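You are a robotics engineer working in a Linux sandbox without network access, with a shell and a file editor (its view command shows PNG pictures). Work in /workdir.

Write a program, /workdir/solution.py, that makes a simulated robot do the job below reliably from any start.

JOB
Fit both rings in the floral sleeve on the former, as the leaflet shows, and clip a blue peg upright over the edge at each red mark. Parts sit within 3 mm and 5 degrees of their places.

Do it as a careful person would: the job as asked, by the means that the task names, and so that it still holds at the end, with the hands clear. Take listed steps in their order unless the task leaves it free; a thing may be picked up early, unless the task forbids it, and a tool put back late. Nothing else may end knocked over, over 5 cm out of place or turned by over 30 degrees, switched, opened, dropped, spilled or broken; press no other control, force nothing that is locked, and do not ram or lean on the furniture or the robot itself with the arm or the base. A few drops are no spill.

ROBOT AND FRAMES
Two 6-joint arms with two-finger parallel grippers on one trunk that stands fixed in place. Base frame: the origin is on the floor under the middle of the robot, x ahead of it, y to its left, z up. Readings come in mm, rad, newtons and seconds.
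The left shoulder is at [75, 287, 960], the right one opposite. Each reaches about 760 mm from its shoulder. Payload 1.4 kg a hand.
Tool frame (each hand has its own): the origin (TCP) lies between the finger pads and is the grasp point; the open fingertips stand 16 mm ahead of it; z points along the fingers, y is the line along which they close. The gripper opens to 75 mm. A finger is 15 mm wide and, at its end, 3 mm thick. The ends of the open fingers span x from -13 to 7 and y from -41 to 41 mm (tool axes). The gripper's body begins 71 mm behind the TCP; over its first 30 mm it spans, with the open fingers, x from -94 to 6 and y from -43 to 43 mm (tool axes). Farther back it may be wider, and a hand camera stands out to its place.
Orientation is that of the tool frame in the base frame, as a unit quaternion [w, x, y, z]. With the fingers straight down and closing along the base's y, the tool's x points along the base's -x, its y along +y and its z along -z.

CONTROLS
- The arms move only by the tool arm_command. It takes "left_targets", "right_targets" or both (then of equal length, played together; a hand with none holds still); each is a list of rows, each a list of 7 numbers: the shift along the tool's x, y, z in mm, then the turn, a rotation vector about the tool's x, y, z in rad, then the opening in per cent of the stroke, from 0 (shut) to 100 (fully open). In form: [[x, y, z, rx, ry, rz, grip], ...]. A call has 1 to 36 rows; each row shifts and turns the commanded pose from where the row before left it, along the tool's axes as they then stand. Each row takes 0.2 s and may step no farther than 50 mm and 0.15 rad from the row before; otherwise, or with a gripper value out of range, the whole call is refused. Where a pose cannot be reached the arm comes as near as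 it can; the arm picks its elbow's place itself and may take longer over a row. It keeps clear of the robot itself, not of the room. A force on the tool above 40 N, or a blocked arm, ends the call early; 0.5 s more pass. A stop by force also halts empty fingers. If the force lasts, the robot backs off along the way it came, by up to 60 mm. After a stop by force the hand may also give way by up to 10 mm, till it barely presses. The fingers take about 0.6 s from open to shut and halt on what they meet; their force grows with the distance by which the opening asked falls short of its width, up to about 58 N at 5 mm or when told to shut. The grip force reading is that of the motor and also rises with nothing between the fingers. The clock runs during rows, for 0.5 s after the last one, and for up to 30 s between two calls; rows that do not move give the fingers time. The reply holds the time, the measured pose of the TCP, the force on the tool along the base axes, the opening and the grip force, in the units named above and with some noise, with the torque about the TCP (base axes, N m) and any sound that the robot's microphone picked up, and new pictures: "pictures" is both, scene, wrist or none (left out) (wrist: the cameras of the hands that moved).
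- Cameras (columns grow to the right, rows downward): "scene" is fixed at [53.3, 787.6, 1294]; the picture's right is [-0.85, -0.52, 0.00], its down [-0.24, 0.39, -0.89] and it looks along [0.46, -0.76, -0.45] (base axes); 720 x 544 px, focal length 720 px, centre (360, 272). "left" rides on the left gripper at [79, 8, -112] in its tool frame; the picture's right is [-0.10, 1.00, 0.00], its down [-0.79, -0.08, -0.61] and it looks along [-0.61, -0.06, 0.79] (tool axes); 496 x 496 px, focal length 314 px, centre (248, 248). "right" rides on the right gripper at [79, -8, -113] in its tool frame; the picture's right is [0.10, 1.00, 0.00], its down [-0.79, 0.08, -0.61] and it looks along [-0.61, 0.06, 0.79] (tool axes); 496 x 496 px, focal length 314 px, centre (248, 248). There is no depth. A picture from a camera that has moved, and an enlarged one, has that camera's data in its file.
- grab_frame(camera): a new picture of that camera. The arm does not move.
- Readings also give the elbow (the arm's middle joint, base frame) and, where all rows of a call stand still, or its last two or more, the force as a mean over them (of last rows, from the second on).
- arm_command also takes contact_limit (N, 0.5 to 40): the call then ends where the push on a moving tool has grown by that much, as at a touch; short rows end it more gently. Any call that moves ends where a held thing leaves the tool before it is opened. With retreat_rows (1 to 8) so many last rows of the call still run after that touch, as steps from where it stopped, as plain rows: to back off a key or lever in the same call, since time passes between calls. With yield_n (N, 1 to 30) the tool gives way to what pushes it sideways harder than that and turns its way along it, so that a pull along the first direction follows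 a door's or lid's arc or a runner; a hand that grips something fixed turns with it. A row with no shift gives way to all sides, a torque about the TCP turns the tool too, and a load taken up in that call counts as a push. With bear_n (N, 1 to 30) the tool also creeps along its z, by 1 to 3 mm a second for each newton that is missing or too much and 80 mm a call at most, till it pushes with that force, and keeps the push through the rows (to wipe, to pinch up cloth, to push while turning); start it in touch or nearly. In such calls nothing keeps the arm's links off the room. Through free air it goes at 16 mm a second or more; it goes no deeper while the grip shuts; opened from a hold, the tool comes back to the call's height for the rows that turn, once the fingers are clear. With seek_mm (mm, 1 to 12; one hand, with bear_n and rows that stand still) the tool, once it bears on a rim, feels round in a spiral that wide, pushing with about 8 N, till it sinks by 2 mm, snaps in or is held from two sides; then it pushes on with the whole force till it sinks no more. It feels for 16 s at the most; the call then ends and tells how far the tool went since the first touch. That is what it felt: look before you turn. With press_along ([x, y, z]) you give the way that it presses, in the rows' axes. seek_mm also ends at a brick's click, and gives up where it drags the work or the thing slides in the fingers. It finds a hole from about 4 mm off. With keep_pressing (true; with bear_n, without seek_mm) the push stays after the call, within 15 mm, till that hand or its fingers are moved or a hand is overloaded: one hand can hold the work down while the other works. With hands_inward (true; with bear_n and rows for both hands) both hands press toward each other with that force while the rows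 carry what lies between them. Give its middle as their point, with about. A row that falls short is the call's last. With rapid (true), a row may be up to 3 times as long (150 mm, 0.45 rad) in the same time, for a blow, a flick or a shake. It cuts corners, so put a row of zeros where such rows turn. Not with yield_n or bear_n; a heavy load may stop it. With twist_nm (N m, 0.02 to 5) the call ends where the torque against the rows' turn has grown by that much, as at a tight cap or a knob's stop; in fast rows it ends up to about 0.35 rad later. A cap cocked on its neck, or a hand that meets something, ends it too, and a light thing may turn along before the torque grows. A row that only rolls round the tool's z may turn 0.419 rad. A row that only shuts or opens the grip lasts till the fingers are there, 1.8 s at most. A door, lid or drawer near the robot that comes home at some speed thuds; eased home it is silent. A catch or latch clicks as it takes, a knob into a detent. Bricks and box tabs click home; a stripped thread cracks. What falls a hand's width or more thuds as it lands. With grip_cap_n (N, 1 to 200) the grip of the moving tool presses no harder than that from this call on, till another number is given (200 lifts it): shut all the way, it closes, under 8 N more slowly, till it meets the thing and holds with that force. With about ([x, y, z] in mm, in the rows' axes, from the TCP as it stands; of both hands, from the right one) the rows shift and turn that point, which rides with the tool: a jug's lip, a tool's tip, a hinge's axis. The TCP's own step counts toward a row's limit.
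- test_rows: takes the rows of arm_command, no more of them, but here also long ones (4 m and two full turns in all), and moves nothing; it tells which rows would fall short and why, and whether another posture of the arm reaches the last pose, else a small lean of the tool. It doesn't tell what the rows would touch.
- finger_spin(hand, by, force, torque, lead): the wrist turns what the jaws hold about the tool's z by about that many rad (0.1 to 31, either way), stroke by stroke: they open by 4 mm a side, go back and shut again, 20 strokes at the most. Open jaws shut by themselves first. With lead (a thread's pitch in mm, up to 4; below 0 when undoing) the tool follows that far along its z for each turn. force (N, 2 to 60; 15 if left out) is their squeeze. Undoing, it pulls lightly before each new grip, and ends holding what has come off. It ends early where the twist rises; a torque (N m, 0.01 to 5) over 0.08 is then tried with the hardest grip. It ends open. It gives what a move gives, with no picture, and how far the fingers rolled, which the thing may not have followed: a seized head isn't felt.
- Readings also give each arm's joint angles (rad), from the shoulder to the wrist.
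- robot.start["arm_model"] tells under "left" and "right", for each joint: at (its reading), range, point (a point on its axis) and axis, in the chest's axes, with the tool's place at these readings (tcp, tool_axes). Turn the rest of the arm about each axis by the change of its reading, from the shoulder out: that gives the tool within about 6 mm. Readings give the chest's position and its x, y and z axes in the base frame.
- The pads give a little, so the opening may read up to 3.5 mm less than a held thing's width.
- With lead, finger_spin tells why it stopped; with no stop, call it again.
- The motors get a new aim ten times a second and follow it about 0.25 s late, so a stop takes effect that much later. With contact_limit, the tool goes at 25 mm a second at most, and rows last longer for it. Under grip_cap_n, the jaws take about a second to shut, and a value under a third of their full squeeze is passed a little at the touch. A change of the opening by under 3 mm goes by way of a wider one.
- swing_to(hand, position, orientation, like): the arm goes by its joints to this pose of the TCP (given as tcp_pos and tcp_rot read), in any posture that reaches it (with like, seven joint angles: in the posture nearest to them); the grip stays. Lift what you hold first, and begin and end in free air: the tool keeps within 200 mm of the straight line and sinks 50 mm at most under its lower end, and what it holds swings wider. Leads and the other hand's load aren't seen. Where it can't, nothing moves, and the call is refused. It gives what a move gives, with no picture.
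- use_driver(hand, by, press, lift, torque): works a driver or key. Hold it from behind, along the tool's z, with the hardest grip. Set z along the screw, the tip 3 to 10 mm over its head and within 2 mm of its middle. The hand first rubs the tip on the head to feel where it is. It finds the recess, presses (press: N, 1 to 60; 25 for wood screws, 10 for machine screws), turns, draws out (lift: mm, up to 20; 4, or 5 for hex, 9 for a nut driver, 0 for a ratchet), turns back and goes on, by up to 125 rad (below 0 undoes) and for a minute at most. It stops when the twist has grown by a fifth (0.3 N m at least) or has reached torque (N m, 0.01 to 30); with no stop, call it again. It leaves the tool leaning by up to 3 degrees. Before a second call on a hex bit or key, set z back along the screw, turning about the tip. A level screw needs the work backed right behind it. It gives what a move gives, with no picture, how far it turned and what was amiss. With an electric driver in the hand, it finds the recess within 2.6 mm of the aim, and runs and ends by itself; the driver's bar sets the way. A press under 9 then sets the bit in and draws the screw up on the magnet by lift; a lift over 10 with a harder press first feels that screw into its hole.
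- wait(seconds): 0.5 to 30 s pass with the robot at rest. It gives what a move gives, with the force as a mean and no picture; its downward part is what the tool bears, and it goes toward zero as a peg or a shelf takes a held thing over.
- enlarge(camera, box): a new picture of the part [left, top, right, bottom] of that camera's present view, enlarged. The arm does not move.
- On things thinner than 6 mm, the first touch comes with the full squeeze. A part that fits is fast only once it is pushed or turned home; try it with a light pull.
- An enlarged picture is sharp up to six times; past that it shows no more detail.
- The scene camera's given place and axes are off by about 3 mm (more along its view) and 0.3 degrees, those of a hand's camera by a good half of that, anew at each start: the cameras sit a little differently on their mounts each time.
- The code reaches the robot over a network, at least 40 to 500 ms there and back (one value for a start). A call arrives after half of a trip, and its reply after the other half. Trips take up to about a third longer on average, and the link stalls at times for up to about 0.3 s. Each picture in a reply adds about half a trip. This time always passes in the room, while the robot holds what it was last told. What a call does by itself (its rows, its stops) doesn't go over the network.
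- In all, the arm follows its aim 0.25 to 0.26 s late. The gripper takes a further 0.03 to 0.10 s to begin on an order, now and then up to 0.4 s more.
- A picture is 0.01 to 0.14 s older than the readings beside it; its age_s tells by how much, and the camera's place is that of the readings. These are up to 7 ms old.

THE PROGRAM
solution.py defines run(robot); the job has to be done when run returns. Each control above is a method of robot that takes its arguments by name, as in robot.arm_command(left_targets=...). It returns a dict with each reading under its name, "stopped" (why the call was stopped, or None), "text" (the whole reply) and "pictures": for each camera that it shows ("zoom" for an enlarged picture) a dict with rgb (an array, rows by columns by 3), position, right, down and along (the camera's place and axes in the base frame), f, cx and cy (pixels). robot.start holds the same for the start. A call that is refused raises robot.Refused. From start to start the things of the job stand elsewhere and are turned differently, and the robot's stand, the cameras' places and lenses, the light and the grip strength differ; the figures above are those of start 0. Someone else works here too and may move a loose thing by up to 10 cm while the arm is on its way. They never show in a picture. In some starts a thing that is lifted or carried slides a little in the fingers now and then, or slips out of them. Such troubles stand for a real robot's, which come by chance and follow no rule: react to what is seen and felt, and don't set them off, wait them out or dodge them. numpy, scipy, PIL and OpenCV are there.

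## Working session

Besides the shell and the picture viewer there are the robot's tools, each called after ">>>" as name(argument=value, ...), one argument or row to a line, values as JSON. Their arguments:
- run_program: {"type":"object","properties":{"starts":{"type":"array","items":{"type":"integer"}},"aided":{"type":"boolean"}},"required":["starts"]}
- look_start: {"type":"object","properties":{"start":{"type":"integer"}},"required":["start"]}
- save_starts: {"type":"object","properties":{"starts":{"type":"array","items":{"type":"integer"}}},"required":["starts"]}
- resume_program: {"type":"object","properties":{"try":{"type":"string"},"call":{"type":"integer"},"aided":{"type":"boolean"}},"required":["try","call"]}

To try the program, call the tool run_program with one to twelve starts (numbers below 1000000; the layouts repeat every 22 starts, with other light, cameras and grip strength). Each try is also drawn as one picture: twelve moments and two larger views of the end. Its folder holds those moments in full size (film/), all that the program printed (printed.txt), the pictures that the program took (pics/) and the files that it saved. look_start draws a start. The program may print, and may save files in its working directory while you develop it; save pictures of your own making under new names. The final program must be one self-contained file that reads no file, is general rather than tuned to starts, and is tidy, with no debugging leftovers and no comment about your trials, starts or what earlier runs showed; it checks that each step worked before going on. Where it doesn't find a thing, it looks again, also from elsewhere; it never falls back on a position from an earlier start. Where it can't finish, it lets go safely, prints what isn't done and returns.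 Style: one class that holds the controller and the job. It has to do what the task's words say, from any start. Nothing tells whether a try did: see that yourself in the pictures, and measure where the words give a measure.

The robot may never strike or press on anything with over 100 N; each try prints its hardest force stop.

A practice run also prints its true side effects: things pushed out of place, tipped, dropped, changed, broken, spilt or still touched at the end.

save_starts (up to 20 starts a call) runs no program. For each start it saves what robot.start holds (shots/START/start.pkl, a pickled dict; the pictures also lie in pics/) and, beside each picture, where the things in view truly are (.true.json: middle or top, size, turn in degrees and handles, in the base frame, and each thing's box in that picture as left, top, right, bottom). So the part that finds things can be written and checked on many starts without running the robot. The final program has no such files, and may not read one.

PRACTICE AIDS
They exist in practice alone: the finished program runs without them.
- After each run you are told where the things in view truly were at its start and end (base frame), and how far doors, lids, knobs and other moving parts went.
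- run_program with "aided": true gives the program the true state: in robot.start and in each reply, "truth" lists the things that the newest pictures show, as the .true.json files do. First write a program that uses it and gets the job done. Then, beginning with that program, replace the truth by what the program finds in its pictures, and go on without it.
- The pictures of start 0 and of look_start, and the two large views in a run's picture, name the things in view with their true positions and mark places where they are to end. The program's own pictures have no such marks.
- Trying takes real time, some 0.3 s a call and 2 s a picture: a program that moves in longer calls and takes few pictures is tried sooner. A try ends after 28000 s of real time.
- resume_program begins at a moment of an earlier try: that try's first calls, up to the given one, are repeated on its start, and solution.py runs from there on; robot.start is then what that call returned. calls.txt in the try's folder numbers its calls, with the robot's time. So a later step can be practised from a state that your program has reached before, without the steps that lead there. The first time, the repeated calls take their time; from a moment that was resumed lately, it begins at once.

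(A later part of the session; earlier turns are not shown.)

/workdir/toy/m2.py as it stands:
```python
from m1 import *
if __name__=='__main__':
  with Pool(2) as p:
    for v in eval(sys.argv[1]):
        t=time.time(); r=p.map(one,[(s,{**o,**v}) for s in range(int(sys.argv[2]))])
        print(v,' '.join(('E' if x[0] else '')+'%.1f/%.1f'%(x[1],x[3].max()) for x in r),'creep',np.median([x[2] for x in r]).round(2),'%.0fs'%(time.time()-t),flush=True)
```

```bash
cd /workdir && cat pegs.py
```

```text
    # ------------------------------------------------------------ turning the former

    def stand_by(self, hand):
        """Puts a hand where it is out of the other's way and its camera sees the top of the former."""
        aside, distance = (-25, 440) if hand == 'left' else (45, 500)
        goal = self.vantage(hand, Z * 110, aside * DEG, distance, 33 * DEG)
        if np.linalg.norm(goal[:3, 3] - self.tool(hand)[:3, 3]) > 40:
            self.travel(hand, goal)

    def post_tilt(self, hand, *angles):
        return self.best_tilt(hand, lambda tilt: [raised(post_pinch(a, tilt), 10) for a in angles], 42, 70)

    def turn_former(self, hand, post, goal):
        """Turns the former by one of its posts, till that post stands at the goal's bearing."""
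        self.stand_by(other(hand))
        if self.turning:
            self.find_turn(other(hand))
        for _ in range(3):
            begin = yaw_of(self.world['former'].pose) + post * 120 * DEG
            angle = wrap(goal - begin)
            if abs(angle) < 5 * DEG:
                return
            tilt = self.post_tilt(hand, begin, goal).tilt
            self.debug('turn', hand, post, begin / DEG, goal / DEG, tilt / DEG)

            def grasp(turned=0.0):
                return self.world['former'].pose @ post_pinch(post * 120 * DEG + turned, tilt)

            self.arms[hand].grip = 100 * 33 / STROKE
            self.travel(hand, self.lifted(hand, grasp(), 28))
            self.look(hand)
            axes = turn(Z * begin)
            if not self.settle(hand, self.hover(hand, grasp(), 23), spread([3, 2, 5], 1.3), CORNER, axes):
                raise Trouble('the fingers do not line up with the post')
            self.sink(hand, raised(grasp(), 0.5), CORNER)
            if not self.settle(hand, raised(grasp(), 0.5), spread([3, 2.5, 2], 2.2), CORNER, axes, tries=3):
                raise Trouble('the fingers do not get down beside the post')
            arc = np.linspace(0, angle + 2.5 * DEG * np.sign(angle), int(abs(angle) / (6.5 * DEG)) + 2)
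            way_points = self.straight(hand, self.tool(hand), *[raised(grasp(turned), -3) for turned in arc[1:]])
            self.set_grip(hand, 0)
            self.check_grip(hand, 'post', POST_WIDTH - 2.5, POST_WIDTH + 2.5)
            self.turning = angle
            self.follow(hand, way_points, 42, pause=1, opening=33)
            self.rise(hand, 30)
            self.find_turn(other(hand))
        raise Trouble('the former does not turn')

    def find_turn(self, hand):
        """Measures how far the former has turned, and checks that all on it has come along."""
        parts = ('former', 'sleeve', 'spoked')
        before = {name: self.world[name] for name in (*parts, *self.clipped.values())}

        def suppose(angle, unsure):
            motion = about(before['former'].pose[:3, 3], Z * angle)
            for name, item in before.items():
                more = doubt([1.2, 1.2, 0], [0, 0, unsure * (name != 'sleeve')])
                self.world[name] = moved(item, motion @ item.pose, item.doubt + more)

        view, best = self.snap(hand, Z * 100, 270), None
        for angle in np.linspace(self.turning, 0, int(abs(self.turning) / (12 * DEG)) + 2):
            suppose(angle, 3.5)
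            trial = self.match(hand, view, self.camera(hand), {name: self.world[name] for name in ('board', *parts)})
            self.debug_look(hand, view, trial)
            if best is None or trial.score > best.score:
                best = trial
            if found(trial.things['former'], 0.8) and found(trial.things['spoked'], 0.8):
                break
        suppose(wrap(yaw_of(best.things['former'].pose) - yaw_of(before['former'].pose)), 1.5)
        self.turning = 0
        self.look(hand, view=view)
        self.debug('turned', 'former', self.world['former'].pose[:3, 3], yaw_of(self.world['former'].pose) / DEG, yaw_of(self.world['spoked'].pose) / DEG)
        self.check_seats()

    def check_seats(self):
        """Stops the work where the spoked ring or the sleeve has left its seat."""
        for name in ('spoked', 'sleeve'):
            if not self.in_place(name, 9, 6) and self.world[name].seen > 100:
                raise Trouble(f'the {NAMES[name]} has left its seat')

    # ------------------------------------------------------------ pressing the sleeve home

    def sleeve_rise(self):
        return apply(self.world['sleeve'].pose, Z * SLEEVE_HEIGHT)[2] - RIM

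    def find_rise(self, hand):
        """Measures how the sleeve and its pegs have moved: they can ride up on the spoked ring, and tip with it."""
        sleeve, view = self.world['sleeve'], self.snap(hand, Z * 105, 270)
        pegs = [peg_solids(PEG_CLIPPED, inv(sleeve.pose) @ self.world[peg].pose) for peg in self.clipped.values()]
        lever = carry(-SLEEVE_HEIGHT * Z)
        shade = thing(sum(pegs, sleeve.solids), sleeve.pose, lever @ doubt([0.7, 0.7, 5], [2.5, 2.5, 0]) @ lever.T)
        result = fit(view, self.camera(hand), [self.world['board'], self.world['former'], shade], [self.screen(other(hand))])
        self.debug_look(hand, view, result)
        step = offset(result.things[2].pose, sleeve.pose)
        self.debug('shade moved', step[:3], step[3:] / DEG, result.things[2].share)
        plausible = found(result.things[2], 0.55 if step[2] > 3 else 0.7) and self.sleeve_rise() + step[2] > -1
        if plausible and (abs(step[2]) > 1.5 or np.linalg.norm(step[3:]) > 1.5 * DEG):
            motion, ring = result.things[2].pose @ inv(sleeve.pose), self.world['spoked']
            for name in ('sleeve', *self.clipped.values()):
                item = self.world[name]
                self.world[name] = moved(item, motion @ item.pose, item.doubt + doubt([0.5, 0.5, 1], [0.7, 0.7, 0]))
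            self.world['spoked'] = moved(ring, nudge(ring.pose, step * [0, 0, 0, 1, 1, 0]), doubt([0.7, 0.7, 1.5], [2, 2, 0.5]))
        return self.look(hand, view=view)

    def press_place(self, hand, near):
        """The tool's pose for pressing on the sleeve's edge between two marks, near that bearing."""
        sleeve = self.world['sleeve'].pose
        angle = near + wrap(yaw_of(self.world['spoked'].pose) - near, 40 * DEG)
        edge = apply(sleeve, SLEEVE * spoke(angle - yaw_of(sleeve)) + Z * SLEEVE_HEIGHT)
        goals = [laid_on(edge, angle + (180 + askew) * DEG, 85 * DEG, 13) for askew in sorted(range(-35, 36, 5), key=abs)]
        return max(goals, key=lambda goal: min(self.reach(hand, goal, goal @ DRAWN_BACK), 25))

    def reach_over_edge(self, hand, near):
        """Brings the shut fingers level between two pegs, just over the sleeve's edge."""
        self.arms[hand].grip = 100 * 1 / STROKE
        self.travel(hand, raised(self.press_place(hand, near), 14) @ DRAWN_BACK)
        self.look(hand, holders=())
        place = self.press_place(hand, near)
        self.debug('press place', hand, bearing(place[:3, 2]) / DEG, self.reach(hand, place), self.reach(hand, place @ DRAWN_BACK), self.clearance(hand, place, 1, 'sleeve', 'spoked'))
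        self.settle(hand, raised(place, 14) @ DRAWN_BACK, spread([3, 3, 4], 3), CORNER)
        self.pressing[hand] = place
        self.go(hand, raised(place, 14), pace=10)
        self.settle(hand, raised(place, 8), spread([3, 3, 4], 3), CORNER)

    def pressing_rows(self, *forces):
        """The rows with which the hands over the edge press down with these forces in turn."""
        rows = {}
        for hand, place in self.pressing.items():
            q = self.solve(hand, place)[0]
            rows[hand] = self.rows_to(hand, q - np.outer(forces, forward(self.arms[hand].chain, q)[1][2] / STIFFNESS))
        return rows

    def touch_edge(self):
        """The hands over the edge come down on it lightly."""
        self.send(**self.pressing_rows(-0.5, 0, 1, 2, 3))
        self.debug_bear(self.pressing, [3])
        for hand, place in self.pressing.items():
            if not -12 < (apply(self.tool(hand), CORNER) - apply(place, CORNER))[2] < 6:
                self.send(**self.pressing_rows(1, -1))
                raise Trouble('the fingers do not rest on the edge of the sleeve')

    def bear_down(self, force, hand=None, opening=None):
        """The hands on the edge press with that force for a moment, in which the hand named here opens so wide."""
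        ramp = np.linspace(3, force, int(force / 3) + 1)
        up, down = self.pressing_rows(*ramp[1:], force, force), self.pressing_rows(*[force] * 5, *ramp[::-1], 1, -1)
        rows = {presser: up[presser] + down[presser] for presser in up}
        if hand:
            arm = self.arms[hand]
            rows[hand] = [STILL + [arm.grip]] * len(up[other(hand)]) + [STILL + [100 * opening / STROKE]]
            arm.grip = rows[hand][-1][6]
        self.send(**rows)

    def lift_off(self):
        """Takes the hands that stand over the sleeve's edge away from it."""
        places, self.pressing = self.pressing, {}
        for hand, place in places.items():
            self.go(hand, raised(place, 14), raised(place, 14) @ DRAWN_BACK, pace=14)
        for hand in places:
            self.arms[hand].grip = 100 * 28 / STROKE
            self.stand_by(hand)

    def ready_to_hold(self, hand, mark):
        """Brings a hand over the sleeve's edge while the other has a peg over that mark, if there is room for both.

        Unless the shade is held down, a peg's snap can tip the spoked ring, or set the sleeve or other pegs riding up.
        """
        angle = yaw_of(self.peg_place(mark))
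        if len(self.clipped) == 1 and hand == 'right':
            self.debug('## hold down')
            self.reach_over_edge(hand, angle + np.pi)
        elif len(self.clipped) >= 3 and (hand == 'right' or angle > 122 * DEG):
            self.debug('## hold down')
            self.reach_over_edge(hand, angle - 60 * DEG if hand == 'left' else angle + 140 * DEG)

    def press_home(self, anyway=False):
        """Presses the sleeve back onto its ledge, where it has plainly ridden up or where that is asked for anyway."""
        for allowed in (-np.inf, 2.9, 3.6, 4.5) if anyway else (3.2, 4, 5, 6):
            self.debug('RISE', self.sleeve_rise(), lean_of(self.world['sleeve'].pose) / DEG)
            if self.sleeve_rise() < allowed:
                return
            try:
                self.debug('##### press sleeve')
                self.reach_over_edge('left', 110 * DEG)
                self.reach_over_edge('right', 280 * DEG)
                self.touch_edge()
                self.bear_down(self.press_force)
            except Trouble as trouble:
                print(f'press_home: {trouble}')
                self.press_force *= 0.9
            self.lift_off()
            for name in ('sleeve', *self.clipped.values()):
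                self.world[name].doubt = self.world[name].doubt + doubt([0, 0, 1.5], 0)
            for hand in HANDS:
                self.find_rise(hand)

    # ------------------------------------------------------------ the pegs

    def peg_place(self, mark, lean=PEG_CLIPPED / 2):
        """The pose of a peg whose jaws close evenly on the ring and the sleeve at that mark.

        At the usual lean its outer half stands upright against the sleeve. Pegs creep upward while the shade
        is handled, so the place lies the lower the more pegs are still to come.
        """
        ring, sleeve = self.world['spoked'].pose, self.world['sleeve'].pose
        angle = yaw_of(ring) + MARKS[mark]
        rim = apply(sleeve, SLEEVE * spoke(angle - yaw_of(sleeve)) + Z * SLEEVE_HEIGHT)
        wall = min((rim - ring[:3, 3]) @ spoke(angle), SLEEVE + 1.2)
        pivot = ring[:3, 3] * [1, 1, 0] + ((wall + RING - WIRE) / 2 + PEG_RISE * lean) * spoke(angle)
        height = RIM + PEG_RISE - PEG_CREEP[len(self.clipped.keys() - {mark})]
        return pose(pivot + Z * height, turn(Z * angle) @ turn(Y * lean))

    def peg_aim(self, mark):
        """Where a peg is let go: its outer jaw must clear the sleeve's edge, and it leans out a little as it bites."""
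        return self.peg_place(mark, 4 * DEG) @ pose(self.trims[mark] + [0.7 + 0.07 * len(self.clipped), 0, 0.2])

    def peg_tilt(self, hand, angle):
        """The tilt with which that hand best clips a peg on at that bearing."""
        place = pose(SLEEVE * spoke(angle) + Z * (RIM + PEG_RISE + 22), turn(Z * angle) @ turn(Y * PEG_ON_RAIL / 2))
        rack = [racked_peg(2) @ pose(yaw=10 * DEG)] if hand == 'left' else []
        return self.best_tilt(hand, lambda tilt: [p @ peg_pinch(-np.pi / 2, tilt) for p in [place] + rack], 36, 72)

    def straddle_peg(self, hand, peg, hold):
        """Looks at a standing peg, and brings the open fingers down beside its handles."""
        self.arms[hand].grip = 100 * 32 / STROKE
        grasp = self.world[peg].pose @ hold
        hover = next((z for z in (22, 34, 46) if self.clearance(hand, raised(grasp, z), 32, peg) > 10), 58)
        self.travel(hand, self.lifted(hand, grasp, hover))
        for unsure in (doubt([0.3, 0.6, 1.2], 0.5), doubt([1, 6, 3], [5, 2, 2])):
            self.world[peg].doubt = self.world[peg].doubt + unsure
            self.look(hand)
            if found(self.world[peg], 0.45, 15):
                break
        else:
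            raise Trouble('a peg is not in its place')
        rest = self.world[peg].pose
        self.go(hand, raised(rest @ hold, 14), raised(rest @ hold, 1), pace=12)
        self.settle(hand, rest @ hold, spread([2, 1.5, 1.3], 1.5), CORNER, rest[:3, :3])

    def lift_peg(self, hand, peg, hold):
        """Pinches a standing peg's handles, which opens its jaws, and lifts it off."""
        self.straddle_peg(hand, peg, hold)
        tool = self.tool(hand)
        self.rise(hand, 26, shut=True)
        self.check_grip(hand, peg, 3, 10)
        held = inv(tool) @ self.world[peg].pose
        held = about(CORNER, np.cross(held[:3, 0], Y * np.sign(held[1, 0]))) @ held
        held[1, 3] = 0
        self.hold(hand, peg, thing(peg_solids(PEG_OPEN), held), doubt(0.25, 0.2), doubt([3.5, 0.3, 3.5], [1, 6, 1]), tool)

    def release_peg(self, hand, mark):
        """Lets the held peg's jaws close on the edge, and lifts the fingers clear."""
        if self.pressing:
            self.touch_edge()
        peg = self.clipped[mark] = self.arms[hand].held
        self.let_go(hand, 28)
        self.world[peg] = thing(peg_solids(PEG_CLIPPED), self.world[peg].pose,
                                doubt([1.2, 1.2, 1.8], 2.5), doubt([0.2, 0.2, 0.3], 0.25))
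        self.lift_off()
        self.rise(hand, 24)

    def rail_hold(self, hand, peg, place, tilt):
        """A pinch at that tilt on the peg, were it standing at that place on the rail, or None."""
        for askew, spare, room in ((5, 20, 8), (10, 8, 1)):
            hold = peg_pinch((askew - 90) * DEG, tilt)
            if self.reach(hand, place @ hold, raised(place @ hold, 26)) > spare and self.clearance(hand, place @ hold, 32, peg) > room:
                return hold

    def slide_peg(self, hand, peg, tilt):
        """Slides a peg along the rail to where the fingers can take it at that tilt."""
        start = self.world[peg].pose
        places = (pose([PEG_SLOTS[0][0], y, PEG_SLOTS[0][2]], racked_peg(0)[:3, :3])
                  for y in np.arange(RAIL_END, start[1, 3], 15.0)[::-1])
        places = [place for place in places if self.rail_hold(hand, peg, place, tilt) is not None][:3]
        if not places:
            raise Trouble('a peg cannot be taken from the rail')
        holds = [peg_pinch(heading * DEG, lean * DEG) for heading in (-85, 85) for lean in (40, 30, 20, 10)]
        hold = max(holds, key=lambda h: min(30, self.reach(hand, raised(start @ h, 22), places[-1] @ h)))
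        self.debug('slide', peg, start[1, 3], places[-1][1, 3], bearing(hold[:3, 2]) / DEG, np.arccos(-hold[2, 2]) / DEG)
        self.straddle_peg(hand, peg, hold)
        held = inv(self.tool(hand)) @ self.world[peg].pose
        self.go(hand, raised(self.tool(hand), 2), raised(places[-1] @ inv(held), 1), pace=25, shut=True, pause=2, opening=28)
        place = pose([places[-1][0, 3], *(self.tool(hand) @ held)[1:3, 3]], places[-1][:3, :3])
        self.debug('slid to', place[:3, 3] - places[-1][:3, 3])
        self.world[peg] = moved(self.world[peg], place, doubt([0.3, 2.5, 2], [3, 0.5, 0.5]))
        self.rise(hand, 24)

    def fetch_peg(self, hand, tilt):
        """Takes a peg off the rail: the left hand from the left end of the row, the right from the right end."""
        if not self.racked:
            raise Trouble('no peg is left on the rail')
        peg = (max if hand == 'left' else min)(self.racked, key=lambda name: self.world[name].pose[1, 3])
        if self.rail_hold(hand, peg, self.world[peg].pose, tilt) is None:
            self.slide_peg(hand, peg, tilt)
        hold = self.rail_hold(hand, peg, self.world[peg].pose, tilt)
        if hold is None:
            raise Trouble('a peg cannot be taken from the rail')
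        self.debug('fetch', hand, peg, tilt / DEG, bearing(hold[:3, 2]) / DEG)
        self.lift_peg(hand, peg, hold)
        self.racked.remove(peg)

    def peg_stage(self, hand, mark, height=0):
        """The tool's pose with the held peg where it is let go, or hovering so high over that."""
        goal = self.peg_aim(mark) @ inv(self.arms[hand].load.pose)
        return self.hover(hand, goal, height) if height else goal

    def poise_peg(self, hand, mark):
        """Eases the held peg's open jaws to their place over the edge."""
        jaws = (self.arms[hand].load.pose @ JAWS)[:3, 3]
        self.settle(hand, self.peg_stage(hand, mark, PEG_HOVER), 0.8 * JAWS_WITHIN, jaws, self.peg_aim(mark)[:3, :3], tries=4)

    def bring_peg(self, hand, mark):
        """Carries the held peg to a mark, and watches and corrects it till its open jaws stand just over the edge."""
        arm = self.arms[hand]
        middle = self.peg_place(mark)[:3, 3] * [0.5, 0.5, 0.9]
        self.travel(hand, self.lifted(hand, self.peg_stage(hand, mark), PEG_HOVER + 12))
        self.unsure_hold(hand, 1.5, 2.0)
        self.watch(hand, middle, 200)
        self.go(hand, self.peg_stage(hand, mark, PEG_HOVER), pace=8)
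        for attempt in range(7):
            self.poise_peg(hand, mark)
            self.watch(hand, middle, 200, own=attempt % 2 == 0)
            error = offset(inv(self.peg_stage(hand, mark, PEG_HOVER) @ arm.load.pose) @ self.carried(hand).pose @ JAWS, JAWS)
            self.debug('peg error', PEG_HOVER, error[:3], error[3:] / DEG)
            if (np.abs(error) < JAWS_WITHIN * (1 + attempt / 8)).all():
                return
        raise Trouble('a peg does not line up')

    def seat_peg(self, hand, mark):
        """Lowers the held peg's open jaws astride the edge; where they end amiss, lifts them and does it anew."""
        point, axes = apply(self.arms[hand].load.pose, -Z * 8), self.peg_aim(mark)[:3, :3]
        for attempt in range(10):
            if attempt:
                self.rise(hand, PEG_HOVER + 8, pace=8)
                self.go(hand, self.peg_stage(hand, mark, PEG_HOVER), pace=8)
                self.look(hand, holders=())
                self.poise_peg(hand, mark)
            error = self.sink(hand, self.peg_stage(hand, mark), point) @ axes
            if abs(error[0]) < 3 and np.hypot(0.8 * error[1], error[2]) < 1.1 + 0.12 * attempt:
                return
            if error[2] > 9:
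                self.trims[mark][0] = min(self.trims[mark][0] + 0.6, 1.2)
                self.rise(hand, 15)
                break
        raise Trouble('a peg does not get down over the edge')

    def find_peg(self, hand, sight, mark):
        """Whether the peg at that mark is seen. Its long edges also fit at a wrong height, so other heights are tried."""
        peg = self.clipped[mark]
        for height in (-4, 4):
            seed = moved(self.world[peg], raised(self.world[peg].pose, height), doubt([1.2, 1.2, 1.8], 2))
            trial = self.match(hand, sight.view, sight.camera, {peg: seed}).things[peg]
            self.debug('refit', mark, self.world[peg].share, trial.seen, trial.share, trial.pose[:3, 3] - self.world[peg].pose[:3, 3])
            if sight.good and found(trial, max(self.world[peg].share + 0.08, 0.55)):
                self.world[peg] = trial
        return found(self.world[peg], 0.55)

    def peg_error(self, mark):
        return offset(inv(self.peg_place(mark)) @ self.world[self.clipped[mark]].pose, np.eye(4))

    def peg_sits(self, mark, shift, lean):
        """Whether the peg at that mark was last seen upright at its place."""
        error = self.peg_error(mark)
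        self.debug('peg placed', mark, error[:3], error[3:] / DEG, self.world[self.clipped[mark]].seen, self.world[self.clipped[mark]].share)
        return np.linalg.norm(error[:3]) < shift and np.linalg.norm(error[3:5]) < lean * DEG

    def clip_peg(self, hand, mark):
        """Clips a peg from the rail over the edge at a mark, and sets it right where it is not."""
        tilt = self.peg_tilt(hand, yaw_of(self.peg_place(mark))).tilt
        self.trims.setdefault(mark, Z * 0.7 * (hand == 'left'))    # the right hand's hold tips the shade toward it
        self.stand_by(other(hand))
        for attempt in range(3):
            if mark in self.clipped:
                self.trims[mark] -= np.clip(self.peg_error(mark)[:3], -3, 3) * [0, 0.35, 0.35]
                self.lift_peg(hand, self.clipped[mark], peg_pinch(-np.pi / 2, tilt))
                del self.clipped[mark]
            elif self.arms[hand].held is None:
                self.fetch_peg(hand, tilt)
            self.bring_peg(hand, mark)
            self.ready_to_hold(other(hand), mark)
            self.seat_peg(hand, mark)
            self.release_peg(hand, mark)
            seen = self.find_peg(other(hand), self.find_rise(other(hand)), mark)
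            self.look(hand)
            if not seen and not found(self.world[self.clipped[mark]], 0.55):
                raise Trouble('a peg did not stay on the edge')
            self.press_home()
            self.check_seats()
            if self.peg_sits(mark, 2.3 + 0.3 * attempt, 4 + 0.4 * attempt) and lean_of(self.world['spoked'].pose) < 2.2 * DEG:
                return

    def plan_pegs(self):
        """The bearings at which the right and the left hand stop turning each post, and the hand for the peg before it."""
        def post(hand, angle):
            return self.post_tilt(hand, angle).cost

        def peg(hand, angle):
            return self.peg_tilt(hand, angle).cost

        def strain(*costs):
            return max(costs) + 0.1 * sum(costs)

        last = min(np.array([120, 125]) * DEG, key=lambda a: 8 * (a > 121 * DEG) + strain(
            post('left', a), post('right', a + 120 * DEG), peg('right', a + 20 * DEG), min(peg(h, a - 20 * DEG) for h in HANDS)))
        half = min(np.arange(160, 201, 10) * DEG, key=lambda a: strain(post('left', a), post('right', a), peg('right', a - 60 * DEG)))
        return half, last, 'left' if peg('left', last - 20 * DEG) < max(peg('right', last - 20 * DEG), 80) else 'right'

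    # ------------------------------------------------------------ the job

    def steps(self):
        """The leaflet's steps. The former is turned to bring each mark within reach, and ends as it stood."""
        for step in (self.survey, self.fit_plain_ring, self.fit_sleeve, self.fit_spoked_ring):
            yield step,
        half, last, hand = self.plan_pegs()
        self.debug('plan', half / DEG, last / DEG, hand)
        for post in (2, 0, 1):
            yield self.turn_former, 'right', post, 200 * DEG if self.clipped and half < 185 * DEG else half
            yield self.clip_peg, 'right', (3 * post - 2) % 9
            yield self.turn_former, 'right', post, half
            yield self.turn_former, 'left', post, last
            yield self.clip_peg, hand, (3 * post - 1) % 9
            yield self.clip_peg, 'right', 3 * post
        yield self.press_home, True

    def recover(self):
        """After a step has failed: finds out what the hands still hold, and lifts them clear."""
        self.lift_off()
        for hand, arm in self.arms.items():
            if arm.held is not None and self.width(hand) < 0.45 * arm.held_width:
                self.debug('LOST', hand, arm.held, self.carried(hand).pose[:3, 3])
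                name = arm.held
                self.let_go(hand, 20)
                self.racked.discard(name)
                if name not in NAMES:
                    del self.world[name]
            elif arm.held is None and arm.grip == 0:
                self.set_grip(hand, min(self.width(hand) + 14, STROKE))
            if arm.sightings and self.clearance(hand, self.tool(hand), self.width(hand)) < 25:
                self.rise(hand, 20)
                self.go(hand, self.lifted(hand, self.tool(hand), 35), pace=20)

    def attempt(self, step, *arguments):
        """Does a step; where it fails, recovers and does it anew."""
        for tries_left in (3, 2, 1, 0):
            try:
                return step(*arguments)
            except (Trouble, self.robot.Refused) as trouble:
                print(f'{step.__name__}: {trouble}')
                self.debug('TROUBLE', trouble)
                self.recover()
                if not tries_left:
                    raise

    def withdraw(self):
        """Puts back whatever a hand still holds, and takes the hands away from the work."""
        for hand, arm in self.arms.items():
            if arm.held is not None:
                self.travel(hand, self.lifted(hand, arm.origin, 40))
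                self.settle(hand, raised(arm.origin, 30), spread([1.5, 1.5, 4], 1.5), CORNER)
                self.descend(hand, arm.origin, spread(2, 2), np.eye(3))
                self.let_go(hand, arm.held_width + 14)
                self.rise(hand, 30)
            if arm.sightings:
                self.stand_by(hand)

    def undone(self):
        """What is not done, after a last look with both cameras."""
        if 'spoked' in self.fitted:
            for hand in HANDS:
                sight = self.look(hand, Z * 105, 270)
                for mark in self.clipped:
                    self.find_peg(hand, sight, mark)
            self.fitted -= {name for name in ('sleeve', 'spoked') if not self.in_place(name, 3, 5)}
        amiss = [f'the {NAMES[name]} is not in its place' for name in HOME if name not in self.fitted]
        amiss += [f'the peg at mark {mark + 1} sits amiss' for mark in self.clipped if not self.peg_sits(mark, 3, 5)]
        return amiss + [f'mark {mark + 1} has no peg' for mark in range(9) if mark not in self.clipped]

    def run(self):
        try:
            for step in self.steps():
                self.debug_step(step)
                self.attempt(*step)
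        except (Trouble, self.robot.Refused):
            print('The job is given up.')
        try:
            self.attempt(self.withdraw)
        except (Trouble, self.robot.Refused):
            print('The hands could not be withdrawn.')
        amiss = self.undone()
        print('Not done: ' + '; '.join(amiss) + '.' if amiss else 'Done.')
```

```bash
cd /workdir && cat ed.py final.py build.py m2.py && wc -l vis.py arm.py kit.py core.py job.py pegs.py dev.py
```

```text
def sub(f,a,b):
    s=open(f).read(); assert s.count(a)==1,(f,a,s.count(a)); open(f,'w').write(s.replace(a,b))
def between(f,a,b,new):
    s=open(f).read(); i=s.index(a); k=s.index(b,i+1); open(f,'w').write(s[:i]+new+s[k:])
import re,ast
files=['vis.py','arm.py','kit.py','core.py','job.py','pegs.py']
parts=[open(f).read() for f in files]
out=parts[0]
for f,p in zip(files[1:],parts[1:]):
    p=re.sub(r'^from (vis|arm|kit|core|job) import \*\n','',p,flags=re.M)
    out+=p if f in('job.py','pegs.py') else '\n\n'+p.lstrip('\n')
out=re.sub(r'^\s*self\.debug\w*\(.*\)\n','',out,flags=re.M)
out+='\n\ndef run(robot):\n    Job(robot).run()\n'
assert 'debug' not in out
ast.parse(out)
open('solution.py','w').write(out)
print(len(out.splitlines()),'lines')
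import sys,re,base64,zlib
# usage: build.py main.py [state.pkl|-] [out]
files=['vis.py','arm.py','kit.py','core.py','job.py','pegs.py','dev.py',sys.argv[1]]
parts=[open(f).read() for f in files]
out=parts[0]
for f,p in zip(files[1:],parts[1:]):
    p=re.sub(r'^from (vis|arm|kit|core|job) import \*\n','',p,flags=re.M)
    out+=p if f in('job.py','pegs.py') else '\n\n'+p.lstrip('\n')
out+='\nSTATE=%r\n'%(base64.b64encode(zlib.compress(open(sys.argv[2],'rb').read())).decode() if len(sys.argv)>2 and sys.argv[2]!='-' else '')
open(sys.argv[3] if len(sys.argv)>3 else 'solution.py','w').write(out)
def run(robot):
    begin(robot).run()
   507 vis.py
    68 arm.py
   142 kit.py
   498 core.py
   379 job.py
   489 pegs.py
   129 dev.py
  2212 total
```

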